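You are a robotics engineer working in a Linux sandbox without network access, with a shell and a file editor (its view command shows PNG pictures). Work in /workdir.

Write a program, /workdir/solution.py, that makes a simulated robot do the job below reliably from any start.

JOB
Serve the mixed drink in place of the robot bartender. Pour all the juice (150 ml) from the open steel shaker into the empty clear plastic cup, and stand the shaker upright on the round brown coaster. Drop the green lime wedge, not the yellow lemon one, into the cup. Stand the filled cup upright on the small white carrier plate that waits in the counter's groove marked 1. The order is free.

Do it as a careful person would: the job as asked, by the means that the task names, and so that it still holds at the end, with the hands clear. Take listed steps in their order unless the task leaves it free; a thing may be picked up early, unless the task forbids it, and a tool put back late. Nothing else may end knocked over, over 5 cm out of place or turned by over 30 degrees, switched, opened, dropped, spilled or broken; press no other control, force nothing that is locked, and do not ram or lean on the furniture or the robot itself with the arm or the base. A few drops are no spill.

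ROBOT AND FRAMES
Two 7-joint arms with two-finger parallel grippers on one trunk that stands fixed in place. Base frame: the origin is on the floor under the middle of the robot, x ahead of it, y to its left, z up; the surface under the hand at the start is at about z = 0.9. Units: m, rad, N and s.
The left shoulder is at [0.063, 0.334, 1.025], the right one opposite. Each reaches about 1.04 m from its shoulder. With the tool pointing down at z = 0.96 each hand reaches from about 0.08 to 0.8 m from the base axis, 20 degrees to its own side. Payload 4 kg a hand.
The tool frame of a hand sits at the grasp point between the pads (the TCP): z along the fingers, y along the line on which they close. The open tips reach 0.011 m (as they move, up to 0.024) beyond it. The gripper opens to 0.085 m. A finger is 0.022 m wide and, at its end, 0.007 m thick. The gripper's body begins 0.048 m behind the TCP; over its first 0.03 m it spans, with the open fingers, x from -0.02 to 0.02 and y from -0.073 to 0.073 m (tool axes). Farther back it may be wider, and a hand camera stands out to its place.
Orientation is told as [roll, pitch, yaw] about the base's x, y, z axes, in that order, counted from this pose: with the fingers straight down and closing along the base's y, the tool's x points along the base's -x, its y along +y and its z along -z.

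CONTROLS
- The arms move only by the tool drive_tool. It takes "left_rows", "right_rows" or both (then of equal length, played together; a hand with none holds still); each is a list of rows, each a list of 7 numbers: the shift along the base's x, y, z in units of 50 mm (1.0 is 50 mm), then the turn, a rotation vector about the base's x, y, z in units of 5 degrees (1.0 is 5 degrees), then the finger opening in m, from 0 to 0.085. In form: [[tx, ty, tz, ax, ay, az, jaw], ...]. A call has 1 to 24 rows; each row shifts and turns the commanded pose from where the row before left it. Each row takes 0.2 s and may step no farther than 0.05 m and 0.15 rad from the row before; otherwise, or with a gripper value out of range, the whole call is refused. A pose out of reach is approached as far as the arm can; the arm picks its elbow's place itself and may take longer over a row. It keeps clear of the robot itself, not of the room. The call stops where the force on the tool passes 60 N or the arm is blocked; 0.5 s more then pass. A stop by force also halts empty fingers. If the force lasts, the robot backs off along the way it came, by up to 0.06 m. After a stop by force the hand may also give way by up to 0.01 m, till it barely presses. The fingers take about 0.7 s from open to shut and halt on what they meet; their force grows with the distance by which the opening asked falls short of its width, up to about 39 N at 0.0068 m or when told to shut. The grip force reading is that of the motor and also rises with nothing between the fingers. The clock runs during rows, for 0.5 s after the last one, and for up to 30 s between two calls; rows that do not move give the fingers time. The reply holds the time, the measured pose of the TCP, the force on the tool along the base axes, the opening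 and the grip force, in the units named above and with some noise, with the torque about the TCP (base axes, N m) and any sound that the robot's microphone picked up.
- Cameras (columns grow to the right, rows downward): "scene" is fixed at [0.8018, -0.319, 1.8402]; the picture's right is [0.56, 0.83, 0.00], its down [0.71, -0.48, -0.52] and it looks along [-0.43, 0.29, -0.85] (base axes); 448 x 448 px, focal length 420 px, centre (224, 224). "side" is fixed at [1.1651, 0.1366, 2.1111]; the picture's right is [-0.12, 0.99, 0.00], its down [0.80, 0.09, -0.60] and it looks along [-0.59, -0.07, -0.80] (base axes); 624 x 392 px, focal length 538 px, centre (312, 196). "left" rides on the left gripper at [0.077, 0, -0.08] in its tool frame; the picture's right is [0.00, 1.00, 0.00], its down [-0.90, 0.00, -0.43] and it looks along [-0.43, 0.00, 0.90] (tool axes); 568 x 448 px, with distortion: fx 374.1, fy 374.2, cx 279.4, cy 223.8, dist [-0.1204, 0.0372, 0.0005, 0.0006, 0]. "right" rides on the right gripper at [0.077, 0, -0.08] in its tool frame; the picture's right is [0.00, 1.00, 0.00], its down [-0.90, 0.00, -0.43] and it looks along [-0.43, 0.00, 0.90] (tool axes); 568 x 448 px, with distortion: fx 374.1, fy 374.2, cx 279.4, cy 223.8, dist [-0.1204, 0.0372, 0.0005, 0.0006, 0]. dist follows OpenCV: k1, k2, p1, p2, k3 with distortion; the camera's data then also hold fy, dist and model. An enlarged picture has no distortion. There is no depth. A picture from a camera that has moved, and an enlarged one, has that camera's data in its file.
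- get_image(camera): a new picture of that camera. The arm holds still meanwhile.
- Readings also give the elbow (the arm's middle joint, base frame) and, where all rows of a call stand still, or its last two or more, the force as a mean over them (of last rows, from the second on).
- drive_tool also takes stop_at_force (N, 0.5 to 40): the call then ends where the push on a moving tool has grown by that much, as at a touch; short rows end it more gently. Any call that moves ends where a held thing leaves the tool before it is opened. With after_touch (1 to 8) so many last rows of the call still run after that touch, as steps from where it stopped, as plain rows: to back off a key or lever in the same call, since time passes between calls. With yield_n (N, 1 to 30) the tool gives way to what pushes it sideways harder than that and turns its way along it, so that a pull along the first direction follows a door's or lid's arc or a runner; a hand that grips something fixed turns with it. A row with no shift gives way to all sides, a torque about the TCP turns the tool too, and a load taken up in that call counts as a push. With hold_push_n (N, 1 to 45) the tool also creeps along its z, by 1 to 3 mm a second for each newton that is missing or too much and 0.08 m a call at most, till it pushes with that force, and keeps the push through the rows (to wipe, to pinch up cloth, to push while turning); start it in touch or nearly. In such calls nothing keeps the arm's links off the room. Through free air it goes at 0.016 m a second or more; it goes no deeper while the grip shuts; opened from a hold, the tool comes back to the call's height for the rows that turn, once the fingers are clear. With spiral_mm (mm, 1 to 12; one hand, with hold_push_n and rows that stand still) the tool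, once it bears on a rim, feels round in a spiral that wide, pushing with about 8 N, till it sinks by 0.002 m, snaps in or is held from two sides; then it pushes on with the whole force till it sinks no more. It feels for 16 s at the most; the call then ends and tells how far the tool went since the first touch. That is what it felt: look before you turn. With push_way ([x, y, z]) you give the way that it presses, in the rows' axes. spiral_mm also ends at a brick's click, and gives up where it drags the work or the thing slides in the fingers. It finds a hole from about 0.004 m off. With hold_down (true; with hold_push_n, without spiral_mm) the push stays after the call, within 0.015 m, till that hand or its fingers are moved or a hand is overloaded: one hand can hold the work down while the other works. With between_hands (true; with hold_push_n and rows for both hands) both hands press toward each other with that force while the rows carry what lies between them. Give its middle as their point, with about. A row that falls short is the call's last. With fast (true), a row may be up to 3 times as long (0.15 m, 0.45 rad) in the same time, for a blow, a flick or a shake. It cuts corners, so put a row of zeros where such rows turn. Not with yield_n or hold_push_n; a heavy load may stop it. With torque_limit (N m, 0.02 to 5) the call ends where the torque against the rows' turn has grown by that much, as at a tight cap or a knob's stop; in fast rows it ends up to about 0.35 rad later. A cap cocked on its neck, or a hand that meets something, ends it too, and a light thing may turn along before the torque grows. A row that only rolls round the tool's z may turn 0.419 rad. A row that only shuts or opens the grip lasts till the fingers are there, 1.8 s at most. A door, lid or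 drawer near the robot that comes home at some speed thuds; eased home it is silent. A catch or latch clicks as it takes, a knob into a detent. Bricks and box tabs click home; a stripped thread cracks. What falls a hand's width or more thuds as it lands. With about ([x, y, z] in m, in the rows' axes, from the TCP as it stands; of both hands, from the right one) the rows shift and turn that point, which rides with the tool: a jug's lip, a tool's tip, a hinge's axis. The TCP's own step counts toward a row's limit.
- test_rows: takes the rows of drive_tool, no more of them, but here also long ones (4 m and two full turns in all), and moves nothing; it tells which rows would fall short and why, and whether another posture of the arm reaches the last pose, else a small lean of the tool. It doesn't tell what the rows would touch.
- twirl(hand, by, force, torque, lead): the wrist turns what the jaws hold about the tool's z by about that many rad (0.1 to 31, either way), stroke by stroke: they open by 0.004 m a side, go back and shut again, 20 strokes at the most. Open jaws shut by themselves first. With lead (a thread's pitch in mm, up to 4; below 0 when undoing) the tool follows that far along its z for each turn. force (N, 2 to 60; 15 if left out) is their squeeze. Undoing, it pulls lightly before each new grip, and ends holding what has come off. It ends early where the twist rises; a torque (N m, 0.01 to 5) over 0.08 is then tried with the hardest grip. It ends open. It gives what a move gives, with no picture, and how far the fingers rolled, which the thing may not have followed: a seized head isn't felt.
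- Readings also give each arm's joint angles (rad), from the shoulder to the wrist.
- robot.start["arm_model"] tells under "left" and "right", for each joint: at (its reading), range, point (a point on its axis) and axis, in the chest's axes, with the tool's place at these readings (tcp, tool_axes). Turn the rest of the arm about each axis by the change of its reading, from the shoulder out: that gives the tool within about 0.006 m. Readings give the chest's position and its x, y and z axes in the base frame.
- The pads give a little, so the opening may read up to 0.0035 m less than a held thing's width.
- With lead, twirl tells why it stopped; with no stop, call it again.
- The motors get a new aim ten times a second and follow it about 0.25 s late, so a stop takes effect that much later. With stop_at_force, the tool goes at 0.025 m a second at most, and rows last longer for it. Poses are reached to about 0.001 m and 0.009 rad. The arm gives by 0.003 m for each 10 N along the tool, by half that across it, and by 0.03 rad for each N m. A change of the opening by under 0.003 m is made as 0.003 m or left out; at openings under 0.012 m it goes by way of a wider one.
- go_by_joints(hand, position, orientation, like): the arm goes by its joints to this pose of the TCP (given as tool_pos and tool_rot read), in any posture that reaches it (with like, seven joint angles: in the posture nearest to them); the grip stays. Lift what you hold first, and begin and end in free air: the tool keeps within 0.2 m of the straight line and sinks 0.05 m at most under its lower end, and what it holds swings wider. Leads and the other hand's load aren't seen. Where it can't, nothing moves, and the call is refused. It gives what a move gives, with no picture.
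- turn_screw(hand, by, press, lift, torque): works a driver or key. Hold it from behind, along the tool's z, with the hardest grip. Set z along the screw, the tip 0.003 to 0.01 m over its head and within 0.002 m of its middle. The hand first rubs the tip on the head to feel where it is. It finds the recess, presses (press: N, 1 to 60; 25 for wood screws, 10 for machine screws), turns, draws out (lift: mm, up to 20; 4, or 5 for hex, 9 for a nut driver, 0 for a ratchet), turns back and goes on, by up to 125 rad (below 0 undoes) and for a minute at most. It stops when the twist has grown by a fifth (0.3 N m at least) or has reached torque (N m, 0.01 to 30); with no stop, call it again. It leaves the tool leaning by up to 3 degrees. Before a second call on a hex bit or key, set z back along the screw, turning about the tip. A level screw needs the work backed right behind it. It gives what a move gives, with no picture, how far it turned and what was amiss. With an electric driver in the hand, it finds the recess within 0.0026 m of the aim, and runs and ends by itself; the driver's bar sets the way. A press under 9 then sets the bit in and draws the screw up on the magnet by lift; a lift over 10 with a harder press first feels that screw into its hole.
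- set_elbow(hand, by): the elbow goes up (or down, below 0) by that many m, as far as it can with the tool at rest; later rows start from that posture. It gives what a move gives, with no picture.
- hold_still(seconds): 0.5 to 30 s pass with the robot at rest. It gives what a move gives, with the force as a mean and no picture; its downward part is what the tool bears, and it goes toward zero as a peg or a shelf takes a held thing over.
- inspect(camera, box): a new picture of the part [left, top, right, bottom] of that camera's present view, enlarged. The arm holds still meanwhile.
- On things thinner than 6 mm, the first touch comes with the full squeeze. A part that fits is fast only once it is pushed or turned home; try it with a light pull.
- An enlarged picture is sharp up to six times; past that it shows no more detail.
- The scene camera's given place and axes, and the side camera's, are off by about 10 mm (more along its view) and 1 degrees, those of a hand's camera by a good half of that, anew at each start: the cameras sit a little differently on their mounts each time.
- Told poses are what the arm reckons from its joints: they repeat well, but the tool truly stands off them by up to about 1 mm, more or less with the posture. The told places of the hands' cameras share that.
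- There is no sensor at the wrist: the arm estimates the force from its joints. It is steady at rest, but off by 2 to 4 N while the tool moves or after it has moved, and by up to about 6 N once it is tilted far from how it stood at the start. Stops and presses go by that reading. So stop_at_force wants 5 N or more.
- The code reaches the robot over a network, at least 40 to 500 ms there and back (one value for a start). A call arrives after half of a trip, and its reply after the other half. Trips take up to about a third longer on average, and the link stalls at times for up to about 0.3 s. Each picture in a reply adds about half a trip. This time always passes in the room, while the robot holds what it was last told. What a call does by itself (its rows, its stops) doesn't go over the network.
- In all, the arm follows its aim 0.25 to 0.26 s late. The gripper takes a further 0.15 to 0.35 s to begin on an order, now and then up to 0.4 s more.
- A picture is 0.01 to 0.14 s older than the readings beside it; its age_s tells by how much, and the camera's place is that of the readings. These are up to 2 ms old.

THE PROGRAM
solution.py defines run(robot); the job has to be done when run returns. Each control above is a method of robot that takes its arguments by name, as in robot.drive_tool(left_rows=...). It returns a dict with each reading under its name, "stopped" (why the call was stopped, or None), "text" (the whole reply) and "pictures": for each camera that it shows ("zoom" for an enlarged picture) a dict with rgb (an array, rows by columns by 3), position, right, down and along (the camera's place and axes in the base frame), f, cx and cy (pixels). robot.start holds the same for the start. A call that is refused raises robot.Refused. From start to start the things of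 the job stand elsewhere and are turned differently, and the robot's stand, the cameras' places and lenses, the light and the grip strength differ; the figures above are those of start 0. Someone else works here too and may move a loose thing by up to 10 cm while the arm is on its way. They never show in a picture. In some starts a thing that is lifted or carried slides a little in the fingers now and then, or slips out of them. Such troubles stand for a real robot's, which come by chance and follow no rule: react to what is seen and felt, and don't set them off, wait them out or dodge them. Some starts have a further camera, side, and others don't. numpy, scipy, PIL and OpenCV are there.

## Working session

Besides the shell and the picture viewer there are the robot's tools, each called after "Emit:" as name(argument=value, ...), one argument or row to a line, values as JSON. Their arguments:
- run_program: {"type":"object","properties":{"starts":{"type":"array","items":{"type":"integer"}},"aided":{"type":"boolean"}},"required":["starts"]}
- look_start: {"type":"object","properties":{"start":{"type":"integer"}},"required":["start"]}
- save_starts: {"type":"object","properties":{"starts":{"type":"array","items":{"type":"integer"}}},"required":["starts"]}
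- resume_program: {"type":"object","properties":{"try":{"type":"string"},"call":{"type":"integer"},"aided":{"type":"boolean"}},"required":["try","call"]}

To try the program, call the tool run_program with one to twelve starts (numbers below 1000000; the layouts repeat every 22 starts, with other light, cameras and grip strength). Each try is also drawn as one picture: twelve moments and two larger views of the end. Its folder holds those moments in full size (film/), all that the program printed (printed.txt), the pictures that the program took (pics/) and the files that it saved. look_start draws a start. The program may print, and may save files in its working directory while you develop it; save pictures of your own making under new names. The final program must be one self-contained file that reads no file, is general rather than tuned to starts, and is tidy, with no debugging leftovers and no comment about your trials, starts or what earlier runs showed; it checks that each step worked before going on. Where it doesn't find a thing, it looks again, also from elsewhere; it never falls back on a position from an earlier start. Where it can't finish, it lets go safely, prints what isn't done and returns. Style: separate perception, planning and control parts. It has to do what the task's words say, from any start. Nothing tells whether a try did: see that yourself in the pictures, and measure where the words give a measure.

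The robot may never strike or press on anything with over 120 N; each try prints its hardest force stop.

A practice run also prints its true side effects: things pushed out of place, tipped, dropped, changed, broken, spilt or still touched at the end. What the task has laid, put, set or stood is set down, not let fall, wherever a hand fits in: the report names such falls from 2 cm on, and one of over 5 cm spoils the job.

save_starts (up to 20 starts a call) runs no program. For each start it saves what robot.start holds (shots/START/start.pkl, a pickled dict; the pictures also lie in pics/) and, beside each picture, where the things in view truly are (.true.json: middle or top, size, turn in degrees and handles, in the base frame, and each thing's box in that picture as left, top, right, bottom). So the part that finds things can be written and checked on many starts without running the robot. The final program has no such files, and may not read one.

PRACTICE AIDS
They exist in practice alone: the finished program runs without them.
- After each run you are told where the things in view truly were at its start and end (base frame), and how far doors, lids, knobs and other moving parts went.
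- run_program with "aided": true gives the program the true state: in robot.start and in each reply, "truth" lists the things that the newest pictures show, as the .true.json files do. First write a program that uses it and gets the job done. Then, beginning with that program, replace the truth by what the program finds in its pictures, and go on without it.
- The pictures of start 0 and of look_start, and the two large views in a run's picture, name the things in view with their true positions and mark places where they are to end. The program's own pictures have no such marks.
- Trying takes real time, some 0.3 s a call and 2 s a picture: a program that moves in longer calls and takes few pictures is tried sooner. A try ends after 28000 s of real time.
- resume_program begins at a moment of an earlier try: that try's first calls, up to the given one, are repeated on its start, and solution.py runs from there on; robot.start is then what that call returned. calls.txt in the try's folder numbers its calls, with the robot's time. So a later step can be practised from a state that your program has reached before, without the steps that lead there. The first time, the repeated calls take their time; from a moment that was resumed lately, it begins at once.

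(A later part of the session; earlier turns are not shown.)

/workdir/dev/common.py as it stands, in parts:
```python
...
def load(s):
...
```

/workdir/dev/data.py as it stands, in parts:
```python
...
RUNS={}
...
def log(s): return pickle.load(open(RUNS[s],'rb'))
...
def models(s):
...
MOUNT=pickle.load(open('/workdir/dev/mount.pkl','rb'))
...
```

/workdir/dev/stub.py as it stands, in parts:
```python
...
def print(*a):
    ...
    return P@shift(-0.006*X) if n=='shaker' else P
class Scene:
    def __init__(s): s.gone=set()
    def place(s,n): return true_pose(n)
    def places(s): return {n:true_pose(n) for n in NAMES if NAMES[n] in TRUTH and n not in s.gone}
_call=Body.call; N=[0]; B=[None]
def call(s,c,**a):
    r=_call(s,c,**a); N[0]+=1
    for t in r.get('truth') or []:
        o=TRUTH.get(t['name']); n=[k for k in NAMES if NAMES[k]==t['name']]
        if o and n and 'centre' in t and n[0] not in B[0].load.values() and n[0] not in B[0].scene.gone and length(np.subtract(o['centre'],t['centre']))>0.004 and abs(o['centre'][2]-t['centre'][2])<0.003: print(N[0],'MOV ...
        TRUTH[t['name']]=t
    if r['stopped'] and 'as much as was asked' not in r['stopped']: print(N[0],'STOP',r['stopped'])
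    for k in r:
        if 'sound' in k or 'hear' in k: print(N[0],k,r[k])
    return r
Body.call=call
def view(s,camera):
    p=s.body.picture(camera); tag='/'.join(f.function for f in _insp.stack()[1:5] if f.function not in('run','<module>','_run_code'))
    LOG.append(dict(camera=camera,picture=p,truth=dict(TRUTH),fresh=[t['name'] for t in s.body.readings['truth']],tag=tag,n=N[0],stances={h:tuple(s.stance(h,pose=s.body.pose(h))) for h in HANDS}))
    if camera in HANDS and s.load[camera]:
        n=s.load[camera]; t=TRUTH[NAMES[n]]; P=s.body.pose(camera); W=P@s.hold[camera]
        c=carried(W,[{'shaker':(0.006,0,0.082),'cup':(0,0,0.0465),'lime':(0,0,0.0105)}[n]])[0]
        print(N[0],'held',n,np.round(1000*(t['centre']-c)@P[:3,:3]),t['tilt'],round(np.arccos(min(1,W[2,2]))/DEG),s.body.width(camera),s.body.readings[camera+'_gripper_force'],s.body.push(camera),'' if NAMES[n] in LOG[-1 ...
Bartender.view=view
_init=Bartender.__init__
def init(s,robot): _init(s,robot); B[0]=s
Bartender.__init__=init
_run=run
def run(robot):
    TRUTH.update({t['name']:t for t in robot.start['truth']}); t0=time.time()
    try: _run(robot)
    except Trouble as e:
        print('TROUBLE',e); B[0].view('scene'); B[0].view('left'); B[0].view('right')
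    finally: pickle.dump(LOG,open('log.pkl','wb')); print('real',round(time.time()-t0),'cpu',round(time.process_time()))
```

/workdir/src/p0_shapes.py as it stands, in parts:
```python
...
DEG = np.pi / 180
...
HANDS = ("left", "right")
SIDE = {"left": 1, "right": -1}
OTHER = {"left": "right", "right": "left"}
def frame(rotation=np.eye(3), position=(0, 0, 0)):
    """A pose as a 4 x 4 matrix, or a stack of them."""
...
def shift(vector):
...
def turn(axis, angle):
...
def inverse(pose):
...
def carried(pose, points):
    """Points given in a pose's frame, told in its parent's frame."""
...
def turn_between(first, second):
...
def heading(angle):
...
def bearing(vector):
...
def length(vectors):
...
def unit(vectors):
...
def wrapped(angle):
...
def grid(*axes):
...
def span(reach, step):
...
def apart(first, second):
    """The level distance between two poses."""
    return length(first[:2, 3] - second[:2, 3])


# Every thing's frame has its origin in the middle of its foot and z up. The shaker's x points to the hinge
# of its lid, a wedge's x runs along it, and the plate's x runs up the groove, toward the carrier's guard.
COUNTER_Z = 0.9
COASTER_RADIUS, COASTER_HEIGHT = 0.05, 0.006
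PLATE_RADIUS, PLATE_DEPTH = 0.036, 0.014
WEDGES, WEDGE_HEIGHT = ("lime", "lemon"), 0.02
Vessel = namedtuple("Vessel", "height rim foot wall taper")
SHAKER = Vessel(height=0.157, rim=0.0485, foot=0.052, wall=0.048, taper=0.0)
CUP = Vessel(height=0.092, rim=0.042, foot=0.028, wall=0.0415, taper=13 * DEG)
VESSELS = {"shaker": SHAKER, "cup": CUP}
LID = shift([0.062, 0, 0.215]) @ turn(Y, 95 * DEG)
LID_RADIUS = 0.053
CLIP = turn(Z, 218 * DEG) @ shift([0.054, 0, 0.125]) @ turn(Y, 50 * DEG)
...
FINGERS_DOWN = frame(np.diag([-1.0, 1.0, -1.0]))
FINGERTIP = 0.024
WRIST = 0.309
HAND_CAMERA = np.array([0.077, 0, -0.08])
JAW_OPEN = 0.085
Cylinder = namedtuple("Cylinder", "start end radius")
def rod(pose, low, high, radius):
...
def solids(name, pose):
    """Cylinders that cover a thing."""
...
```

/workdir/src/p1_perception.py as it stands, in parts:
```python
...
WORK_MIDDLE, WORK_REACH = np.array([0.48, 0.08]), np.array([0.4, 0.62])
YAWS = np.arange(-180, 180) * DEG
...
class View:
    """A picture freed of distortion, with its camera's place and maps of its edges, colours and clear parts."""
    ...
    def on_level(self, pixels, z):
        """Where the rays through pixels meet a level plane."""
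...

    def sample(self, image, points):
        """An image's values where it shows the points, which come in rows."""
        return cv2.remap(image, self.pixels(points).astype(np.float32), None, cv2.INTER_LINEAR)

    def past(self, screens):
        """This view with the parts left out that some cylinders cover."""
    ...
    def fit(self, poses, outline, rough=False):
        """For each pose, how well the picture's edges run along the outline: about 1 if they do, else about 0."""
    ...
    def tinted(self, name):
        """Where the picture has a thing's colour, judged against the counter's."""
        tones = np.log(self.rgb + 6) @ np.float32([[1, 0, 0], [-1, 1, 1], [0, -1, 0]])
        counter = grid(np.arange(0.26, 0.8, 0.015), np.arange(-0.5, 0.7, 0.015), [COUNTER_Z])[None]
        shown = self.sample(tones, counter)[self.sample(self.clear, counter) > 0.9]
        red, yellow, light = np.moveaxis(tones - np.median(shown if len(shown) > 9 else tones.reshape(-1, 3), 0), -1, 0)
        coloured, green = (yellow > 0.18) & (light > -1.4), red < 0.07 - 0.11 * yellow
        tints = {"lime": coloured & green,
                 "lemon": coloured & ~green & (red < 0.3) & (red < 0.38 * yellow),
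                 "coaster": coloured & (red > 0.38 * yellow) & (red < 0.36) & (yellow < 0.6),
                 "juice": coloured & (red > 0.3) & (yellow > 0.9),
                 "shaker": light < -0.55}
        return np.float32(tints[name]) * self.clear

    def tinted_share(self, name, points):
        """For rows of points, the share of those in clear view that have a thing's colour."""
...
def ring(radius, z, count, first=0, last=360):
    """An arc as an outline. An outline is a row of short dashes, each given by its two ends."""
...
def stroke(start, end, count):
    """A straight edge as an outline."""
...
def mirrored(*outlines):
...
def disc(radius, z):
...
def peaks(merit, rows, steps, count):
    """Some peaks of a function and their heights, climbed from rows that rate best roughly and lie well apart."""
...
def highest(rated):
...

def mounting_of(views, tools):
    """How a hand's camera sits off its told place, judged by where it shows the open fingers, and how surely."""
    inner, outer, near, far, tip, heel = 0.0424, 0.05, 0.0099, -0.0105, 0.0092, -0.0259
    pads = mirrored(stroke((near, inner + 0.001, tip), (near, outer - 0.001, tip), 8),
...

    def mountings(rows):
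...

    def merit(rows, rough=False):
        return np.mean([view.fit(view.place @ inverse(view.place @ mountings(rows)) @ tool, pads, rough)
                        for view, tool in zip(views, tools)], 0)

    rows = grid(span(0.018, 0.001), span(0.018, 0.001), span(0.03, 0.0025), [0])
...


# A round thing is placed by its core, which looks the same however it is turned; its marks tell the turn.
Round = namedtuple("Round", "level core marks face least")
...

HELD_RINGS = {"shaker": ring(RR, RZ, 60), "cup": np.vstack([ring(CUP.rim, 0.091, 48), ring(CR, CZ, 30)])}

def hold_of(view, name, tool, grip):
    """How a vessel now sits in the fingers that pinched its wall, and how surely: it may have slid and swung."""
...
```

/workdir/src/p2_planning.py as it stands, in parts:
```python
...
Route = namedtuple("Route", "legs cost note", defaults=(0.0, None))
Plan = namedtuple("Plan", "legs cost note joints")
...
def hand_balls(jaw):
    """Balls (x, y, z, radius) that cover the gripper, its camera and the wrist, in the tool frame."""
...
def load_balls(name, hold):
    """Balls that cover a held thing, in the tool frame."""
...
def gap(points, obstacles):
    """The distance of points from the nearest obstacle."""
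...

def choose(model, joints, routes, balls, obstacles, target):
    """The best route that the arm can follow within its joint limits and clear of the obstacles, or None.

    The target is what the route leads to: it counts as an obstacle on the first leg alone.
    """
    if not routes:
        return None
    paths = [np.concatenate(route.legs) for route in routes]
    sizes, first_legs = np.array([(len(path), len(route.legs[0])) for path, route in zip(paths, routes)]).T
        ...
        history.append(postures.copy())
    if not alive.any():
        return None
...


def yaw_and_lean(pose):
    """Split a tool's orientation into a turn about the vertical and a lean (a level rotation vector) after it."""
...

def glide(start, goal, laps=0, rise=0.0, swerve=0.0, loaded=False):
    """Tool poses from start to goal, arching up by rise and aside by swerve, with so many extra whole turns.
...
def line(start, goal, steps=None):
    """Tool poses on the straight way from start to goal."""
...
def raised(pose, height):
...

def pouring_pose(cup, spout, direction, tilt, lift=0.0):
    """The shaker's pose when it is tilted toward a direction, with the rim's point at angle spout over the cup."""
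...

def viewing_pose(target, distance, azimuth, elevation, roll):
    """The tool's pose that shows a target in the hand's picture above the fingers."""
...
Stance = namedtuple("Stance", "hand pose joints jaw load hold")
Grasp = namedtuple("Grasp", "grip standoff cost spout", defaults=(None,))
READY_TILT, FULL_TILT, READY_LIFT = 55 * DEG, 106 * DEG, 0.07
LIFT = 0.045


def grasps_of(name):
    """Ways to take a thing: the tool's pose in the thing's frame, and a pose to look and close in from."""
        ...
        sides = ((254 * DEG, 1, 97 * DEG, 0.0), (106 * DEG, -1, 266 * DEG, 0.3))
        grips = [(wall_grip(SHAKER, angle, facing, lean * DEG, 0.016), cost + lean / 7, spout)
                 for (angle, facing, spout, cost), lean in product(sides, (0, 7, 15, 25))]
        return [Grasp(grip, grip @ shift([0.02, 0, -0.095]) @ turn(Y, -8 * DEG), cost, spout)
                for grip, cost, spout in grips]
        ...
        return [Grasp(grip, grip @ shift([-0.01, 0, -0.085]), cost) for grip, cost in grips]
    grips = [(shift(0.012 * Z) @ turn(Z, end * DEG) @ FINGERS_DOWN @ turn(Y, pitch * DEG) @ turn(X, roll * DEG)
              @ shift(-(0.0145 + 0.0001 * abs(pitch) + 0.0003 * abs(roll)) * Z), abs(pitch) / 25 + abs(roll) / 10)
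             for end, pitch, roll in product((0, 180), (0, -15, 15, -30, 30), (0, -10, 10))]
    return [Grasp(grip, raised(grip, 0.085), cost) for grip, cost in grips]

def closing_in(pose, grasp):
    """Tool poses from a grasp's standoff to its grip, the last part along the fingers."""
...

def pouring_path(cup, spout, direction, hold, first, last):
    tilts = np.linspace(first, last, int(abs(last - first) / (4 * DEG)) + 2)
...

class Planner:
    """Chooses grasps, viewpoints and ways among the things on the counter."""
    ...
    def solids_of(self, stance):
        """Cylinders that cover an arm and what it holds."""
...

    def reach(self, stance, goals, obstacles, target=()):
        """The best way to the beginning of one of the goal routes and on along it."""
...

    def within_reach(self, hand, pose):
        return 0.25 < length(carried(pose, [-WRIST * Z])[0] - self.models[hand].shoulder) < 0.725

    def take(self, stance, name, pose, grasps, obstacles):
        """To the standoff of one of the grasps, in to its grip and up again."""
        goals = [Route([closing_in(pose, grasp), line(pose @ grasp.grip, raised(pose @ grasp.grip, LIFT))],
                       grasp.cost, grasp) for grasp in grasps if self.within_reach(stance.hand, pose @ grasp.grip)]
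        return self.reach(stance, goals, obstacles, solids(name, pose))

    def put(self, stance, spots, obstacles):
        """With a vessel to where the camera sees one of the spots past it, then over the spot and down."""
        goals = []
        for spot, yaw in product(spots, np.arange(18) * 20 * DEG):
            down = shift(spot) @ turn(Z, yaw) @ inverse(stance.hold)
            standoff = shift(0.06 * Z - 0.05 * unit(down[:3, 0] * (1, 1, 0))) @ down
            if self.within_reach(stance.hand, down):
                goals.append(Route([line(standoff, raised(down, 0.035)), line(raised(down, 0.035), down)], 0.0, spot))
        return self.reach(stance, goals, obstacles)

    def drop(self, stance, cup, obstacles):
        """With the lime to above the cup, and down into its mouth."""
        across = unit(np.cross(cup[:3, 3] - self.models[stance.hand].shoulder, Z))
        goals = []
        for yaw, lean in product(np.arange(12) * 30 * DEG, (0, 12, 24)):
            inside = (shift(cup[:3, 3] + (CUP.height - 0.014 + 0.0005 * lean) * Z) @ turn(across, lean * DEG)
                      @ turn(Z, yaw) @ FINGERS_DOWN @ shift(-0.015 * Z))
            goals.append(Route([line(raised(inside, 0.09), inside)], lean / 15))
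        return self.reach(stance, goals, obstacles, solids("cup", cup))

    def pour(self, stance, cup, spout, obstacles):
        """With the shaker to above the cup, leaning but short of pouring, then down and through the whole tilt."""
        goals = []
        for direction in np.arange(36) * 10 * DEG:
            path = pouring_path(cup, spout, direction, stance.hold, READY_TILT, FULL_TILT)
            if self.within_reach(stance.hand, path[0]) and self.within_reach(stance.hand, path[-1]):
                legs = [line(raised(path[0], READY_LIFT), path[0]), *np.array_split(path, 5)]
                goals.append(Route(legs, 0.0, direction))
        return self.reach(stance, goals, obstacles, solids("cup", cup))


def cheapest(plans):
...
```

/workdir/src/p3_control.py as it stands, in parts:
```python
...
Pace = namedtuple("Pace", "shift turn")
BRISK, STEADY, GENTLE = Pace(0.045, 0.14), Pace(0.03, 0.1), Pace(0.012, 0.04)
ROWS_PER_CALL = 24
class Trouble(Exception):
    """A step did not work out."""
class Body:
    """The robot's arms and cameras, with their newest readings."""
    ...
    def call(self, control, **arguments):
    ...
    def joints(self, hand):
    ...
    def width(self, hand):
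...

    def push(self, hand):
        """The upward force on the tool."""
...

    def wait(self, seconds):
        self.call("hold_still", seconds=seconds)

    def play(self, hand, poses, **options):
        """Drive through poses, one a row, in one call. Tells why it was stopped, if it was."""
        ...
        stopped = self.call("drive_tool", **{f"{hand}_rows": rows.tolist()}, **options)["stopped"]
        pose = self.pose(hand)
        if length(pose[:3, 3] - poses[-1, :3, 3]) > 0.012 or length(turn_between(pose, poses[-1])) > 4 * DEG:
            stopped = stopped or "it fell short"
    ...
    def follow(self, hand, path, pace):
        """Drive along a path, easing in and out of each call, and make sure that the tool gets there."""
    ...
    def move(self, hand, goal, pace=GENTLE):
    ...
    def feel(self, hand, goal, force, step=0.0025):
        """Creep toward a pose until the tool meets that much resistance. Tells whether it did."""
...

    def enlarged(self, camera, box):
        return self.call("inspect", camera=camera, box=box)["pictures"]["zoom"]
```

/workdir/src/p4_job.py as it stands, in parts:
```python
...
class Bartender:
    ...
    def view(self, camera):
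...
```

```bash
cd /workdir/dev; python3 - <<'E'
from data import *
R=pickle.load(open('det.pkl','rb'))
r=[x for x in R if x['n']=='shaker' and x['sg'] and x['err']<.05 and x['q']>.45 and x['cam'] in HANDS]
print('right',np.percentile([x['sg'].turns.max() for x in r if abs(x['ye'])<6],[0,5,20,50]),'wrong',np.sort([x['sg'].turns.max() for x in r if abs(x['ye'])>=6]).round(2))
r=[x for x in R if x['n']=='plate' and x['sg'] and x['q']>.45]
ok=lambda x:x['err']<.006+2*x['spread']
print('right',np.percentile([x['sg'].turns.max() for x in r if ok(x) and x['vis']>.7 and x['i']<38],[0,5,20,50]),'wrong',np.sort([x['sg'].turns.max() for x in r if not ok(x)])[-6:].round(2),np.sort([(x['sg'].turns.max()+x['q'])/2 for x in r if not ok(x) and x['i']<38])[-6:].round(2))
bad=0;qs=[]
for s in sorted(RUNS):
  L=log(s)
  for i in range(4):
    e=L[i];h=e['camera']; m,q=mounting_of([View(e['picture'])],[e['stances'][h][1]]); qs.append((round(float(q),2),round(float(length((m-MOUNT[s,h])[:3,3])*1e3),1)))
print(sorted(qs)[:8],sorted(qs,key=lambda x:-x[1])[:5])
E
```

```text
Traceback (most recent call last):
  File "<stdin>", line 1, in <module>
  File "/workdir/dev/data.py", line 5, in <module>
    try: exec(compile(open(f'/workdir/src/{f}.py').read(),f,'exec'))
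         ~~~~^^^^^^^^^^^^^^^^^^^^^^^^^^^^^^^^^^^^^^^^^^^^^^^^^^^^^^^
  File "p1_perception", line 230, in <module>
NameError: name 'RR' is not defined
```

```bash
cd /workdir; python3 - <<'E'
p='src/p1_perception.py'; s=open(p).read()
a=s.index("HELD_RINGS =")
s=s[:a]+'''def hold_of(view, name, tool, grip, before):
    """How a pinched vessel sits in the fingers now, in which it may have slid and swung, and how surely."""
    vessel, pads, eye = VESSELS[name], shift(0.006 * Z), carried(grip @ inverse(tool), [view.eye])[0]
    rims = {"shaker": [ring(SHAKER.rim + 0.001, 0.1565, 60)], "cup": [ring(CUP.rim, 0.091, 48), ring(0.0405, 0.077, 30)]}
    edge = np.arccos(min((vessel.foot + (vessel.rim - vessel.foot) * eye[2] / vessel.height) / length(eye[:2]), 1))
    flank = stroke(vessel.foot * heading(edge), vessel.rim * heading(edge) + vessel.height * Z, 14)[:10]
    body = mirrored(flank, ring(vessel.foot, 0.002, 12, 0, edge / DEG))
    outline = np.vstack([*rims[name], carried(turn(Z, bearing(eye)), body)])

    def holds(rows):
        return pads @ turn(Y, rows[..., 1]) @ turn(X, rows[..., 2]) @ shift(rows[..., :1] * Z) @ inverse(grip @ pads)

    def merit(rows, rough=False):
        doubt = 0.02 * (rows[:, 2] / (2 * DEG)) ** 2 + 4 * np.abs(holds(rows)[:, 2, 3] - before[2, 3])
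        return view.fit(tool @ holds(rows), outline, rough) - doubt

    rows = grid(np.arange(-0.008, 0.04, 0.0015), span(20, 1) * DEG, span(4.5, 1.5) * DEG)
    best, quality = highest(peaks(merit, rows, [0.0006, 0.4 * DEG, 0.4 * DEG], 5))
    return holds(best), quality
'''
open(p,'w').write(s)
E
cd dev; python3 - <<'E'
from data import *
R=pickle.load(open('det.pkl','rb'))
r=[x for x in R if x['n']=='shaker' and x['sg'] and x['err']<.05 and x['q']>.45 and x['cam'] in HANDS]
print('right',np.percentile([x['sg'].turns.max() for x in r if abs(x['ye'])<6],[0,5,20,50]),'wrong',np.sort([x['sg'].turns.max() for x in r if abs(x['ye'])>=6]).round(2))
r=[x for x in R if x['n']=='plate' and x['sg'] and x['q']>.45]
ok=lambda x:x['err']<.006+2*x['spread']
print('right',np.percentile([x['sg'].turns.max() for x in r if ok(x) and x['vis']>.7 and x['i']<38],[0,5,20,50]),'wrong',np.sort([x['sg'].turns.max() for x in r if not ok(x)])[-6:].round(2),np.sort([(x['sg'].turns.max()+x['q'])/2 for x in r if not ok(x) and x['i']<38])[-6:].round(2))
bad=0;qs=[]
for s in sorted(RUNS):
  L=log(s)
  for i in range(4):
    e=L[i];h=e['camera']; m,q=mounting_of([View(e['picture'])],[e['stances'][h][1]]); qs.append((round(float(q),2),round(float(length((m-MOUNT[s,h])[:3,3])*1e3),1)))
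print(sorted(qs)[:8],sorted(qs,key=lambda x:-x[1])[:5])
E
```

```text
right [0.177 0.381 0.506 0.635] wrong [0.08 0.12 0.14 0.15 0.22 0.23 0.29 0.29 0.29 0.36 0.38 0.45 0.48]
right [0.187 0.37  0.789 1.036] wrong [0.46 0.48 0.49 0.53 0.55 0.55] [0.56 0.57 0.58 0.58 0.62 0.68]
[(1.11, 0.4), (1.15, 0.8), (1.17, 1.0), (1.18, 0.2), (1.18, 0.3), (1.2, 0.3), (1.22, 0.2), (1.22, 0.2)] [(1.44, 1.1), (1.36, 1.0), (1.17, 1.0), (1.39, 1.0), (1.43, 1.0)]
```

```bash
cd /workdir; python3 - <<'E'
p='src/p0_shapes.py'; s=open(p).read()
s=s.replace('''    return length(first[:2, 3] - second[:2, 3])
''','''    return length(first[:2, 3] - second[:2, 3])


def change(first, second):
    """How far a thing of a hand's size moves between two poses, by shift and turn together."""
    return length(first[:3, 3] - second[:3, 3]) + 0.05 * length(turn_between(first, second))


def tilt_of(pose):
    return np.arccos(np.clip(pose[2, 2], -1, 1))
''')
s+='''

def finger_solids(tool, width):
    """Cylinders that cover the fingers and their links."""
    pad, tip = width / 2, FINGERTIP - 0.13 * width
    parts = [((pad + 0.003, tip), (pad + 0.003, -0.03), 0.0135), ((pad + 0.012, tip - 0.02), (pad + 0.016, -0.04), 0.016),
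             ((pad + 0.012, -0.03), (0.06, -0.065), 0.02)]
    return [Cylinder(*carried(tool, [(0, side * y, z) for y, z in ends]), radius)
            for *ends, radius in parts for side in (-1, 1)]
'''
open(p,'w').write(s)

p='src/p1_perception.py'; s=open(p).read()
s=s.replace("def mounting_of(views, tools):","def mounting_of(view, tool):")
s=s.replace('''        return np.mean([view.fit(view.place @ inverse(view.place @ mountings(rows)) @ tool, pads, rough)
                        for view, tool in zip(views, tools)], 0)
''','''        return view.fit(view.place @ inverse(view.place @ mountings(rows)) @ tool, pads, rough)
''')
a=s.index("# A round thing is placed"); b=s.index("def hold_of(")
s=s[:a]+'''# A round thing is placed by its core, which looks the same however it is turned. Its marks tell the turn,
# and its face has its colour.
CORES = {
    "shaker": np.vstack([ring(SHAKER.rim, 0.156, 40), ring(SHAKER.foot, 0.0025, 16)]),
    "cup": np.vstack([ring(CUP.rim, 0.091, 36), ring(0.0405, 0.077, 16), ring(0.025, 0.0025, 14)]),
    "coaster": ring(COASTER_RADIUS + 0.0005, 0.004, 40),
    "plate": np.vstack([ring(PLATE_RADIUS, 0.001, 20, 75, 285),
                        ring(0.0402, PLATE_DEPTH, 20, 95, 265),  # the groove's end
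                        ring(0.055, 0.0165, 14, -33, 33)]),  # the carrier's guard
}
MARKS = {
    "shaker": np.vstack([carried(LID, ring(LID_RADIUS - 0.001, 0, 32)),
                         carried(LID, mirrored(stroke((-0.056, 0.0118, 0), (-0.069, 0.0118, 0), 2),
                                               stroke((-0.07, 0, 0), (-0.07, 0.011, 0), 2))),  # the lid's tab
                         carried(CLIP, mirrored(stroke((0, 0.0077, 0.006), (0, 0.0077, 0.038), 10)))]),
    "plate": mirrored(stroke((0, 0.0403, 0), (0.12, 0.0403, 0), 6),  # the groove's sides
                      stroke((-0.166, 0.0052, 0), (-0.135, 0.0052, 0), 6),  # the stem of the 1
                      stroke((-0.1762, 0, 0), (-0.1762, 0.017, 0), 3)) + PLATE_DEPTH * Z,  # its foot
}
FACES = {"shaker": disc(SHAKER.rim, SHAKER.height), "coaster": disc(COASTER_RADIUS, COASTER_HEIGHT)}

# spread: how far off the spot may be. turns: how much speaks for each of the YAWS.
Sighting = namedtuple("Sighting", "spot spread turns")


def find_round(view, name, middle, reach, level):
    """The best match of a round thing in a patch of the counter, and how well it fits."""
    core = CORES[name]
    top = level + core[..., 2].max()
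    pixel = length(view.eye - (*np.clip(view.eye[:2], middle - reach, middle + reach), top)) / view.focal

    def poses(spots):
        return shift(np.c_[spots, np.full(len(spots), level)])

    def likely(spots):
        spots = spots[view.sample(view.clear, carried(poses(spots), core[::4, 0])).mean(1) > 0.4]
        if name in FACES and len(spots):
            return spots[view.tinted_share(name, carried(poses(spots), FACES[name])) > 0.5]
        return spots

    patch = middle + grid(*(span(extent, max(3.5 * pixel, 0.002)) for extent in reach))
    candidates = np.vstack([likely(part) for part in np.array_split(patch, len(patch) // 30000 + 1)])
    if not len(candidates):
        return None, 0.0
    spot, quality = highest(peaks(lambda spots, rough=False: view.fit(poses(spots), core, rough),
                                  candidates, [1.5 * pixel] * 2, 5))
    turns = view.fit(poses([spot]) @ turn(Z, YAWS), MARKS[name]) if name in MARKS else np.cos(YAWS)
    if name == "plate":
        quality = 0.36 * (quality + turns.max())
    return Sighting(spot, view.spread((*spot, top)), turns), quality


def find_wedge(view, name, middle, reach, level):
    """The best blob of a wedge's colour in a patch of the counter, and how near it comes to a wedge's size."""
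    z = level + WEDGE_HEIGHT / 2
    blobs, _ = ndimage.label(ndimage.binary_opening(ndimage.binary_closing(view.tinted(name), iterations=2)))
    rated = [(None, 0.0)]
    for label in np.flatnonzero(np.bincount(blobs.ravel())[1:] > 30) + 1:
        points = view.on_level(np.argwhere(blobs == label)[:, ::-1], z)
        axes = np.linalg.eigh(np.cov(points.T))[1]
        low, high = np.percentile(points @ axes, (1, 99), axis=0)
        sizes, spot = np.maximum(high - low, 0.001) / (0.024, 0.052), axes @ (low + high) / 2
        if (np.abs(spot - middle) < reach).all():
            sighting = Sighting(spot, 2 * view.spread((*spot, z)), np.cos(2 * (YAWS - bearing(axes[:, 1]))))
            rated.append((sighting, 1.2 * np.minimum(sizes, 1 / sizes).prod()))
    return highest(rated)


def shows_juice(view, cup):
    return view.tinted_share("juice", carried(cup, disc(0.028, 0.045))[None])[0] > 0.25


def shows_held_lime(view, tool):
    return view.tinted_share("lime", carried(tool, grid(span(0.02, 0.004), span(0.004, 0.004), [0.014]))[None])[0] > 0.15


'''+s[b:]
s=s.replace('''    def sample(self, image, points):''','''    def spread(self, point):
        """How far off this view may place a point of known height."""
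        return self.slack * length(self.eye - point) ** 2 / max(self.eye[2] - point[2], 0.01)

    def sample(self, image, points):''').replace("(red > 0.3) & (yellow > 0.9)","(red > 0.3) & (yellow > 0.45)")
s+='''

class Scene:
    """Where the things stand, pieced together from what the views have shown."""

    THINGS = ("shaker", "coaster", "plate", "lime", "lemon", "cup")
    SURE, FAIR = 0.6, 0.45

    def __init__(self):
        self.places = {}
        self.sightings = {name: [] for name in self.THINGS}

    def knows(self, name):
        return bool(self.sightings.get(name))

    def doubt(self, name):
        """The thing has to be searched for anew. Until then its last place is still kept clear of."""
        self.sightings[name] = []

    def remove(self, name):
        """The thing is no longer on the counter."""
        del self.sightings[name], self.places[name]

    def expect(self, name, pose):
        self.places[name] = pose
        self.sightings[name] = [Sighting(pose[:2, 3], 0.006, np.cos(YAWS - bearing(pose[:3, 0])))]

    def level(self, name, spot):
        """The height at which a thing stands if it is at this spot."""
        base, reach, height = {"shaker": ("coaster", COASTER_RADIUS, COASTER_HEIGHT),
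                               "cup": ("plate", 0.015, -PLATE_DEPTH), "lime": ("cup", CUP.foot, 0.008)}.get(name, (None, 0, 0))
        if base in self.places and length(self.places[base][:2, 3] - spot) < reach:
            return COUNTER_Z + height
        return COUNTER_Z - (PLATE_DEPTH if name == "plate" else 0)

    def screens(self, name, view):
        """Cylinders that cover what could hide a thing or be taken for it."""
        for other, pose in self.places.items():
            beneath = name in self.places and apart(pose, self.places[name]) < 0.04
            if other == name or other in WEDGES or (name, other) == ("lime", "cup") or beneath and other not in VESSELS:
                continue
            for solid in solids(other, pose) or [rod(pose, 0, 0.01, COASTER_RADIUS)] * (name != "lime"):
                yield solid._replace(radius=solid.radius + min(view.spread(pose[:3, 3]), 0.025))

    def search(self, views):
        """Search the whole counter for the things whose place is not known."""
        for name in [name for name in self.THINGS if self.sightings.get(name) == []]:
            find, level = find_wedge if name in WEDGES else find_round, self.level(name, np.zeros(2))
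            sighting, quality = highest(find(view.past(self.screens(name, view)), name, WORK_MIDDLE, WORK_REACH, level)
                                        for view in views)
            if quality > self.SURE:
                self.note(name, sighting)

    def track(self, view):
        """Look for the known things round their last places. Tells which of them the view shows."""
        seen = set()
        for name in filter(self.knows, self.THINGS):
            find, last = find_wedge if name in WEDGES else find_round, self.places[name][:3, 3]
            if view.spread(last) > 0.006:
                continue
            sighting, quality = find(view.past(self.screens(name, view)), name, last[:2], np.full(2, 0.12), last[2])
            if quality < self.FAIR:
                continue
            spread = min(old.spread for old in self.sightings[name])
            in_place = length(sighting.spot - last[:2]) < 0.006 + 2 * (sighting.spread + spread)
            if in_place or quality > self.SURE:
                seen.add(name)
                if not in_place or sighting.spread < 1.8 * spread:
                    self.note(name, sighting)
        return seen

    def note(self, name, sighting):
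        """Add a sighting to the earlier ones that agree with it."""
        agreeing = [old for old in self.sightings[name][-3:]
                    if length(old.spot - sighting.spot) < 0.003 + 1.5 * (old.spread + sighting.spread)]
        self.sightings[name] = agreeing + [sighting]
        spots, spreads, turns = map(np.array, zip(*self.sightings[name]))
        spot = np.average(spots, 0, spreads ** -2)
        as_before = np.cos(YAWS - bearing(self.places.get(name, np.eye(4))[:3, 0]))
        yaw = YAWS[np.argmax(np.average(turns, 0, 1 / spreads) + 0.01 * as_before)]
        self.places[name] = shift((*spot, self.level(name, spot))) @ turn(Z, yaw)
'''
open(p,'w').write(s)

p='src/p2_planning.py'; s=open(p).read()
s=s.replace('''    """The best route that the arm can follow within its joint limits and clear of the obstacles, or None.
''','''    """Plans for the routes that the arm can follow within its joint limits and clear of the obstacles.
''').replace("def choose(","def feasible(").replace("""    if not routes:
        return None
""","""    if not routes:
        return []
""")
a=s.index("    if not alive.any():"); b=s.index("def yaw_and_lean")
s=s[:a]+'''    costs, history = np.array([route.cost for route in routes]) + 2 * strain + 0.1 * travel, np.array(history)
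    return ranked(Plan(routes[k].legs, costs[k], routes[k].note, history[np.cumsum([*map(len, routes[k].legs)]) - 1, k])
                  for k in np.flatnonzero(alive))


def ranked(plans):
    return sorted(plans, key=lambda plan: plan.cost)


def after(stance, plan, leg=-1, **changes):
    """The stance at the end of one leg of a plan."""
    return stance._replace(pose=plan.legs[leg][-1], joints=plan.joints[leg], **changes)


'''+s[b:]
a=s.index("def pouring_pose"); b=s.index("def viewing_pose")
s=s[:a]+'''def over_cup(tool, hold, cup):
    """The tool's pose, shifted so that the lowest point of the tilted shaker's rim hangs just over the cup."""
    shaker = tool @ hold
    axis, tilt = shaker[:3, 2], tilt_of(shaker) / DEG
    lip = shaker[:3, 3] + SHAKER.height * axis + SHAKER.rim * unit(axis[2] * axis - Z)
    behind = np.interp(tilt, [60, 90, 110], [0.017, 0.014, 0.005]) * unit(axis * (1, 1, 0))
    above = (CUP.height + np.interp(tilt, [55, 75], [0.045, 0.025])) * Z
    return shift(cup[:3, 3] + above - behind - lip) @ tool


'''+s[b:]
a=s.index("def pouring_path"); b=s.index("class Planner")
s=s[:a]+s[b:]
s=s.replace("READY_TILT, FULL_TILT, READY_LIFT = 55 * DEG, 106 * DEG, 0.07\n","POURING_TILTS = np.array([55, 68, 77, 86, 95, 108]) * DEG\n")
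s=s.replace("lean * DEG, 0.016)","lean * DEG, 0.018)").replace("shift([0.02, 0, -0.095])","shift([0.02, 0, -0.1])")
a=s.index("    grips = [(shift(0.012 * Z)"); b=s.index("    return [Grasp(grip, raised(grip, 0.085)")
s=s[:a]+'''    slants = [(pitch, roll, 0, 0) for pitch, roll in product((0, -15, 15, -30, 30), (0, -10, 10))]
    slants += [(0, 0, yaw, along) for yaw, along in product((0, -20, 20), (0, -0.011, 0.011)) if yaw or along]
    grips = [(shift([along, 0, 0.012]) @ turn(Z, (end + yaw) * DEG) @ FINGERS_DOWN @ turn(Y, pitch * DEG)
              @ turn(X, roll * DEG) @ shift(-(0.0145 + 0.0001 * abs(pitch) + 0.0003 * abs(roll)) * Z),
              abs(pitch) / 25 + abs(roll) / 10 + abs(yaw) / 20 + abs(along) / 0.008)
             for end, (pitch, roll, yaw, along) in product((0, 180), slants)]
'''+s[b:]
a=s.index("    def reach(self")
s=s[:a]+'''    def within_reach(self, hand, pose):
        return 0.25 < length(carried(pose, [-WRIST * Z])[0] - self.models[hand].shoulder) < 0.725

    def reach(self, stance, goals, obstacles, target=()):
        """Plans, best first, that each lead to the beginning of one of the goal routes and on along it."""
        balls = hand_balls(stance.jaw)
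        if stance.load:
            balls = np.vstack([balls, load_balls(stance.load, stance.hold)])
        yaw, plans = yaw_and_lean(stance.pose)[0], []
        for detours in (grid((0, 0.07, 0.15), [0]), grid((0.03, 0.1, 0.22), (-0.22, -0.11, 0.11, 0.22))):
            routes = []
            for goal, laps, (rise, swerve) in product(goals, (-1, 0, 1), detours):
                first = goal.legs[0][0]
                twist = wrapped(yaw_and_lean(first)[0] - yaw) + 2 * np.pi * laps
                if abs(stance.joints[6] - SIDE[stance.hand] * twist) < 4.8:
                    way = glide(stance.pose, first, laps, rise, swerve, stance.load in VESSELS)
                    exposure = 4 * (rise + abs(swerve)) if stance.load else 0
                    routes.append(Route([way, *goal.legs], goal.cost + exposure, goal.note))
            plans = ranked(plans + feasible(self.models[stance.hand], stance.joints, routes, balls,
                                            obstacles + self.trunk, target))
            if plans and plans[0].cost < min(goal.cost for goal in goals) + 2:
                break
        return ranked({id(plan.legs[1]): plan for plan in reversed(plans)}.values())

    def withdraw(self, stance, obstacles):
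        """Short straight ways for an empty hand, away from what is close to it."""
        model = self.models[stance.hand]
        across = unit(np.cross(stance.pose[:3, 3] - model.shoulder, Z))
        routes = []
        for angle, rise, lean in product(np.arange(12) * 30 * DEG, (0.05, 0.02), (0, 8, 16)):
            goal = frame(turn(across, lean * DEG)[:3, :3] @ stance.pose[:3, :3],
                         stance.pose[:3, 3] + 0.04 * heading(angle) + rise * Z)
            routes.append(Route([line(stance.pose, goal, 5)]))
        return feasible(model, stance.joints, routes, hand_balls(stance.jaw), obstacles + self.trunk, ())

    def rest(self, stance, obstacles):
        """To the arm's own side, out of the way of the other arm and of the cameras."""
        side = SIDE[stance.hand]
        if stance.load:
            poses = [shift([0.42, side * y, 1.02]) @ turn(Z, yaw) @ inverse(stance.hold)
                     for y, yaw in product((0.66, 0.76), np.arange(12) * 30 * DEG)]
        else:
            poses = [shift([x, side * y, 1.24]) @ turn(heading((90 + side * 45) * DEG), -lean * DEG)
                     @ turn(Z, side * yaw * DEG) @ FINGERS_DOWN
                     for (x, y), lean, yaw in product(((0.3, 0.66), (0.18, 0.7)), (10, 25), (110, 160, 210))]
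        return self.reach(stance, [Route([pose[None]]) for pose in poses], obstacles)

    def look(self, stance, points, distances, elevations, obstacles, screens=(), shunned=()):
        """To where the hand's camera sees the points past the screens, turned otherwise than in shunned poses."""
        goals = []
        for distance, azimuth, elevation in product(distances, np.arange(12) * 30 * DEG, elevations):
            for roll in (180, 90, 0, 270) if elevation < 85 else (180,):
                pose = viewing_pose(points.mean(0), distance, azimuth, elevation * DEG, roll * DEG)
                if self.within_reach(stance.hand, pose):
                    rays = points + np.linspace(0.03, 1, 30)[:, None, None] * (carried(pose, [HAND_CAMERA]) - points)
                    hidden = (gap(rays, screens).min(0) < 0).mean()
                    alike = sum(max(0, 1 - length(turn_between(pose, other)) / 2.2) for other in shunned)
                    goals.append(Route([pose[None]], 8 * hidden + 4 * alike))
        return self.reach(stance, ranked(goals)[:80], obstacles)

    def take(self, stance, name, pose, grasps, obstacles):
        """To the standoff of one of the grasps, in to its grip and up again."""
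        goals = [Route([closing_in(pose, grasp), line(pose @ grasp.grip, raised(pose @ grasp.grip, LIFT))],
                       grasp.cost, grasp) for grasp in grasps if self.within_reach(stance.hand, pose @ grasp.grip)]
        return self.reach(stance._replace(jaw=OPENING[name]), goals, obstacles, solids(name, pose))

    def put(self, stance, spots, obstacles):
        """With a load to where the camera sees one of the spots past it, then over the spot and down."""
        aside = np.sign(stance.hold[1, 3]) * {"shaker": 0.15, "cup": 0.04, "lime": 0}[stance.load]
        goals = []
        for spot, yaw, share in product(spots, np.arange(18) * 20 * DEG, (1, 0)):
            down = shift(spot) @ turn(Z, yaw) @ inverse(stance.hold)
            over = raised(down, 0.035)
            standoff = shift(0.025 * Z + share * np.array([-0.045, aside]) @ unit(down[:3, :2].T * (1, 1, 0))) @ over
            if self.within_reach(stance.hand, down):
                goals.append(Route([line(standoff, over), line(over, down)], 1.5 * (1 - share), (spot, yaw)))
        return self.reach(stance, goals, obstacles)

    def drop(self, stance, cup, obstacles):
        """With the lime to above the cup, and down into its mouth."""
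        across = unit(np.cross(cup[:3, 3] - self.models[stance.hand].shoulder, Z))
        goals = []
        for yaw, lean in product(np.arange(12) * 30 * DEG, (0, 12, 24)):
            inside = (shift(cup[:3, 3] + (CUP.height - 0.013 + 0.0005 * lean) * Z) @ turn(across, lean * DEG)
                      @ turn(Z, yaw) @ FINGERS_DOWN @ shift(-0.015 * Z))
            over = raised(inside, 0.05)
            goals.append(Route([line(raised(over @ shift(-0.025 * X), 0.025), over), line(over, inside)], lean / 15))
        return self.reach(stance, goals, obstacles, solids("cup", cup))

    def pour(self, stance, cup, spout, obstacles):
        """With the shaker to above the cup, leaning but short of pouring, then down and through the tilts."""
        goals = []
        for direction in np.arange(36) * 10 * DEG:
            stages = [np.array([over_cup(turn(Z, direction) @ tilt @ turn(Z, -spout) @ inverse(stance.hold),
                                         stance.hold, cup) for tilt in turn(Y, np.linspace(first, last, 4))])
                      for first, last in zip(POURING_TILTS, POURING_TILTS[1:])]
            if self.within_reach(stance.hand, stages[0][0]) and self.within_reach(stance.hand, stages[-1][-1]):
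                goals.append(Route([line(raised(stages[0][0], 0.07), stages[0][0]), *stages]))
        return self.reach(stance, goals, obstacles, solids("cup", cup))
'''
s=s.replace("LIFT = 0.045\n",'OPENING = {"shaker": 0.032, "cup": 0.03, "lime": 0.048}\nLIFT = 0.045\n')
open(p,'w').write(s)

p='src/p3_control.py'; s=open(p).read()
a=s.index("    def play(self"); b=s.index("        pose = self.pose(hand)\n        if length")
s=s[:a]+'''    def rows(self, hand, poses):
        """The argument that leads a tool through poses, one a row."""
        before = np.concatenate([[self.aim[hand]], poses[:-1]])
        rows = np.c_[(poses[:, :3, 3] - before[:, :3, 3]) / 0.05, turn_between(before, poses) / (5 * DEG),
                     np.full(len(poses), self.jaw[hand])]
        return {f"{hand}_rows": rows.tolist()}

    def manages(self, hand, path):
        """Whether the robot's own test finds that the arm can follow a path."""
        poses = path[np.unique(np.linspace(1, len(path) - 1, ROWS_PER_CALL).round().astype(int))]
        return not self.call("test_rows", **self.rows(hand, poses)).get(f"{hand} hand would fall short")

    def play(self, hand, poses, **options):
        """Drive through poses in one call. Tells why it was stopped, if it was."""
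        stopped = self.call("drive_tool", **self.rows(hand, poses), **options)["stopped"]
'''+s[b:]
a=s.index("    def push(self"); b=s.index("    def wait(self")
s=s[:a]+'''    def squeeze(self, hand):
        return self.readings[f"{hand}_gripper_force"]

    def holds(self, hand):
        """Whether something keeps the fingers from closing."""
        return self.width(hand) > 0.0022 and self.squeeze(hand) > 1.5

'''+s[b:]
s=s[:s.index("\n    def enlarged")]
open(p,'w').write(s)
E
cat > src/p4_job.py <<'E'


# ======================================================================================================
# The job
# ======================================================================================================

Load = namedtuple("Load", "name grasp hold origin")
SURVEYS = [{"left": [(0.45, 0.12), (0.48, 0.42)], "right": [(0.45, -0.06), (0.42, -0.28)]},
           {"left": [(0.66, 0.42), (0.64, 0.16), (0.3, 0.2), (0.3, 0.48)],
            "right": [(0.64, -0.1), (0.3, -0.04), (0.34, -0.3)]}]
VIEWING = {"shaker": (0.15, 0.32), "cup": (0.05, 0.28), "coaster": (0.01, 0.27), "plate": (0.02, 0.27), "lime": (0.02, 0.27)}
STANDS = {"shaker": ("coaster", COASTER_HEIGHT), "cup": ("plate", 0.0)}
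POURING_PACES = [Pace(0.01, rate) for rate in (0.02, 0.008, 0.006, 0.007, 0.016)]
UNMOVED, CENTRED = 0.016, 0.009


class Bartender:
    """Does the steps of the job, each with its checks."""

    def __init__(self, robot):
        self.body, self.planner, self.scene = Body(robot), Planner(robot.start), Scene()
        self.places = self.scene.places
        self.fixed_cameras = [camera for camera in ("scene", "side") if camera in robot.start["pictures"]]
        self.mountings = dict.fromkeys([*HANDS, *self.fixed_cameras], (None, 0.7))
        self.loads = {}
        self.resting = set()
        self.poured = False

    # ---- Moving about

    def stance(self, hand):
        body, load = self.body, self.loads.get(hand)
        return Stance(hand, body.aim[hand], body.joints(hand), body.width(hand), load and load.name, load and load.hold)

    def things(self, *but):
        return [solid for name, pose in self.places.items() if name not in but for solid in solids(name, pose)]

    def obstacles(self, hand, *but):
        return self.things(*but) + self.planner.solids_of(self.stance(OTHER[hand]))

    def travel(self, hand, plans):
        """Go along the first leg of the best plan that the arm manages, and tell which it was, if any."""
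        for plan in plans[:10]:
            if self.body.manages(hand, np.concatenate(plan.legs)):
                self.resting.discard(hand)
                self.body.follow(hand, plan.legs[0], STEADY if hand in self.loads else BRISK)
                return plan
        return None

    def rest(self, hand):
        if hand not in self.resting and self.travel(hand, self.planner.rest(self.stance(hand), self.obstacles(hand))):
            self.resting.add(hand)

    # ---- Looking

    def view(self, camera):
        """A new view, less what the robot and its loads cover. It also tells how that hand's load sits."""
        body, picture = self.body, self.body.picture(camera)
        screens = [solid for hand in HANDS if hand != camera for solid in self.planner.solids_of(self.stance(hand))]
        if camera not in HANDS:
            return View(picture).past(screens)
        tool, load = body.pose(camera), self.loads.get(camera)
        if self.mountings[camera][1] < 1.1 and body.width(camera) > JAW_OPEN - 0.001:
            self.mountings[camera] = highest([self.mountings[camera], mounting_of(View(picture), tool)])
        mounting = self.mountings[camera][0]
        view = View(picture, np.eye(4) if mounting is None else mounting)
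        if load and load.name == "lime" and not shows_held_lime(view, tool):
            raise Trouble("the lime is not between the fingers")
        view = view.past(screens + finger_solids(tool, body.width(camera)))
        if load and load.name in VESSELS:
            hold, quality = hold_of(view, load.name, tool, load.grasp.grip, load.hold)
            if quality > 0.35:
                load = self.loads[camera] = load._replace(hold=hold)
        return view.past(solids(load.name, tool @ load.hold)) if load else view

    def look(self, hand):
        """Bring the scene up to date from where the hand is. Tells which things were seen."""
        return self.scene.track(self.view(hand))

    def survey(self, *wanted):
        """Look over the counter from more and more places, until the wanted things are found."""
        for spots in SURVEYS:
            if all(map(self.scene.knows, wanted)):
                return
            views = []
            for hand in HANDS:
                self.rest(OTHER[hand])
                for spot in spots[hand] * (hand not in self.loads):
                    self.body.jaw[hand] = JAW_OPEN
                    if self.travel(hand, self.planner.look(self.stance(hand), np.array([(*spot, COUNTER_Z)]), [0.46],
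                                                           [90, 78, 66], self.obstacles(hand))):
                        views.append(self.view(hand))
            self.rest("right")
            for group in filter(None, (views, [self.view(camera) for camera in self.fixed_cameras])):
                self.scene.search(group)
            for view in views:
                self.scene.track(view)
        if not all(map(self.scene.knows, wanted)):
            raise Trouble("not found: " + ", ".join(name for name in wanted if not self.scene.knows(name)))

    def examine(self, hand, name, looks=1):
        """Look at a thing from near, until so many views from different sides agree. Gives the last of them."""
        shunned, agreeing = [], 0
        for _ in range(looks + 4):
            self.survey(name)
            self.rest(OTHER[hand])
            (height, distance), before = VIEWING[name], self.places[name]
            plans = self.planner.look(self.stance(hand), carried(before, ring(0.04, height, 6)[:, 0]), [distance], [58, 72],
                                      self.obstacles(hand), self.obstacles(hand, name, *WEDGES), shunned)
            if not self.travel(hand, plans):
                break
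            shunned.append(self.body.aim[hand])
            view = self.view(hand)
            if name in self.scene.track(view):
                agreeing = agreeing + 1 if change(before, self.places[name]) < UNMOVED else 0
            elif len(shunned) > 1:
                self.scene.doubt(name)
            if agreeing == looks:
                return view
        raise Trouble(f"the {hand} hand gets no good look at the {name}")

    def close_in(self, hand, name, planning, looking=None):
        """Go to where a plan closes in on a thing and look again; start over if something has moved meanwhile.

        Gives the plan, and the small shift by which the last look corrects it.
        """
        confirmed = False
        for _ in range(6):
            before, load = dict(self.places), self.loads.get(hand)
            self.rest(OTHER[hand])
            plan = self.travel(hand, planning())
            if not plan:
                raise Trouble(f"the {hand} arm has no clear way to the {name}")
            seen = self.look(hand) | (looking(plan) if looking else set())
            if name not in seen and not confirmed:
                self.scene.doubt(name)
                self.survey(name)
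                confirmed = change(before[name], self.places[name]) < UNMOVED
            elif all(change(pose, self.places[thing]) < UNMOVED for thing, pose in before.items()):
                if not load or change(load.hold, self.loads[hand].hold) < UNMOVED:
                    return plan, shift(self.places[name][:3, 3] - before[name][:3, 3])
            if name == "shaker":
                self.examine(hand, name)
        raise Trouble(f"the {name} does not stay in its place")

    # ---- Taking and putting

    def pick(self, hand, name, planning):
        body = self.body
        body.jaw[hand] = OPENING[name]
        grasp = self.close_in(hand, name, planning)[0].note
        origin = self.places[name]
        grip = origin @ grasp.grip
        body.move(hand, grip @ shift(-0.05 * Z))
        if body.feel(hand, grip, 12, step=0.004):
            self.back_off(hand)
            raise Trouble(f"the fingers met something on their way to the {name}")
        for opening in (0.017, 0.0135, 0.01) if name == "lime" else (0.0,):
            body.grip(hand, opening)
            if body.squeeze(hand) > 3:
                break
        if not body.holds(hand) or body.width(hand) > (0.034 if name == "lime" else 0.012):
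            self.back_off(hand)
            raise Trouble(f"the fingers did not close on the {name}")
        self.loads[hand] = Load(name, grasp, inverse(grasp.grip), origin)
        self.scene.remove(name)
        body.move(hand, raised(grip, LIFT))
        self.view(hand)
        if not body.holds(hand):
            raise Trouble(f"the {name} did not come along")

    def set_down(self, hand, spot, yaw):
        """From above a spot, lower the load upright until it stands, correct it if it stands amiss, and let go."""
        body, goal = self.body, shift(spot) @ turn(Z, yaw)
        body.move(hand, raised(goal, 0.035) @ inverse(self.loads[hand].hold), STEADY)
        for _ in range(4):
            self.view(hand)
            down = goal @ inverse(self.loads[hand].hold)
            body.move(hand, raised(down, 0.02))
            touched = body.feel(hand, raised(down, -0.01), 6)
            self.view(hand)
            stands = body.pose(hand) @ self.loads[hand].hold
            landed = touched and stands[2, 3] < goal[2, 3] + 0.006
            if landed and apart(stands, goal) < 0.005 and tilt_of(stands) < 4 * DEG:
                break
        if not landed:
            body.move(hand, raised(body.aim[hand], LIFT))
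            raise Trouble(f"the {self.loads[hand].name} does not come to stand")
        self.scene.expect(self.loads.pop(hand).name, goal)
        self.back_off(hand)

    def back_off(self, hand):
        """Open the fingers and draw them off what is between them."""
        body = self.body
        body.grip(hand, max(body.jaw[hand], body.width(hand) + 0.012, 0.028))
        body.move(hand, body.aim[hand] @ shift(-0.052 * Z))
        self.travel(hand, self.planner.withdraw(self.stance(hand), self.obstacles(hand)))

    def spot_for(self, name):
        base, height = STANDS[name]
        return self.places[base][:3, 3] + height * Z

    def plan_taking(self, hand, name):
        """Plans to take a thing, ranked by how well the grasp also serves for what follows."""
        planner, stance, things = self.planner, self.stance(hand), self.things(name)
        plans = []
        for take in planner.take(stance, name, self.places[name], grasps_of(name), things):
            if len(plans) > 2 and ranked(plans)[0].cost < take.cost + 1.5 or len(plans) > 5:
                break
            loaded, cost = after(stance, take, jaw=0.02 if name == "lime" else 0.006, load=name, hold=inverse(take.note.grip)), take.cost
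            if name == "shaker" and not self.poured:
                pours = planner.pour(loaded, self.places["cup"], take.note.spout, self.things(name, "cup"))
                if not pours:
                    continue
                loaded, cost = after(loaded, pours[0], 0), cost + pours[0].cost
            if name == "lime":
                endings = planner.drop(loaded, self.places["cup"], self.things(name, "cup"))
            else:
                endings = planner.put(loaded, [self.spot_for(name)], things)
            if endings:
                plans.append(take._replace(cost=cost + endings[0].cost))
        return ranked(plans)

    def take(self, name, *others):
        """Examine a thing and those that it is meant for, and take it with a hand that can. Tells which hand."""
        self.survey(name, *others)
        middle = np.mean([self.places[thing][1, 3] for thing in (name, *others)])
        for hand in HANDS if middle > 0 else HANDS[::-1]:
            if self.plan_taking(hand, name):
                for thing in (*others, name)[:1 if name == "lime" else 3]:
                    self.examine(hand, thing, 2 if thing in ("shaker", "plate") else 1)
                self.pick(hand, name, lambda: self.plan_taking(hand, name))
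                return hand
        raise Trouble(f"neither hand can take the {name} from where it is")

    def let_go(self):
        """After trouble: set down what is still held, where it came from or on another free spot."""
        for hand, load in list(self.loads.items()):
            if not self.body.holds(hand):
                self.scene.expect(self.loads.pop(hand).name, load.origin)
                self.scene.doubt(load.name)
                self.back_off(hand)
                continue
            free = [spot for spot in grid((0.4, 0.5, 0.6), (-0.1, 0.05, 0.2, 0.35), [COUNTER_Z])
                    if all(length(spot - pose[:3, 3]) > 0.12 for pose in self.places.values())]
            self.rest(OTHER[hand])
            for spots in ([load.origin[:3, 3]], free):
                plan = self.travel(hand, self.planner.put(self.stance(hand), spots, self.obstacles(hand)))
                if plan:
                    self.set_down(hand, *plan.note)
                    break

    # ---- The steps

    def lime_is_in(self):
        return apart(self.places["lime"], self.places["cup"]) < 0.03

    def add_lime(self):
        body = self.body
        self.survey("lime", "cup", "shaker")
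        if not self.lime_is_in():
            hand = self.take("lime", "cup")
            over_shaker = [rod(self.places["shaker"], 0, 0.3, SHAKER.rim)]
            plan, correction = self.close_in(hand, "cup", lambda: self.planner.drop(
                self.stance(hand), self.places["cup"], self.obstacles(hand, "cup") + over_shaker))
            way_in = correction @ np.concatenate(plan.legs[1:])
            body.follow(hand, way_in, GENTLE)
            body.grip(hand, body.width(hand) + 0.014)
            self.scene.expect(self.loads.pop(hand).name, raised(self.places["cup"], 0.008))
            body.follow(hand, way_in[::-1], GENTLE)
            if "lime" not in self.look(hand) and not self.poured:  # Under juice it cannot be seen.
                self.examine(hand, "lime")
            if not self.lime_is_in():
                raise Trouble("the lime lies beside the cup")
        self.scene.remove("lime")

    def watch_cup(self, hand, plan):
        """Bring the hand that is free to where it sees the cup and stays clear of the pouring arm."""
        pouring, shunned = self.stance(OTHER[hand]), []
        swept = [solid for leg in range(1, len(plan.legs)) for solid in self.planner.solids_of(after(pouring, plan, leg))]
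        for _ in range(2):
            plans = self.planner.look(self.stance(hand), carried(self.places["cup"], CORES["cup"][::5, 0]), [0.3, 0.42],
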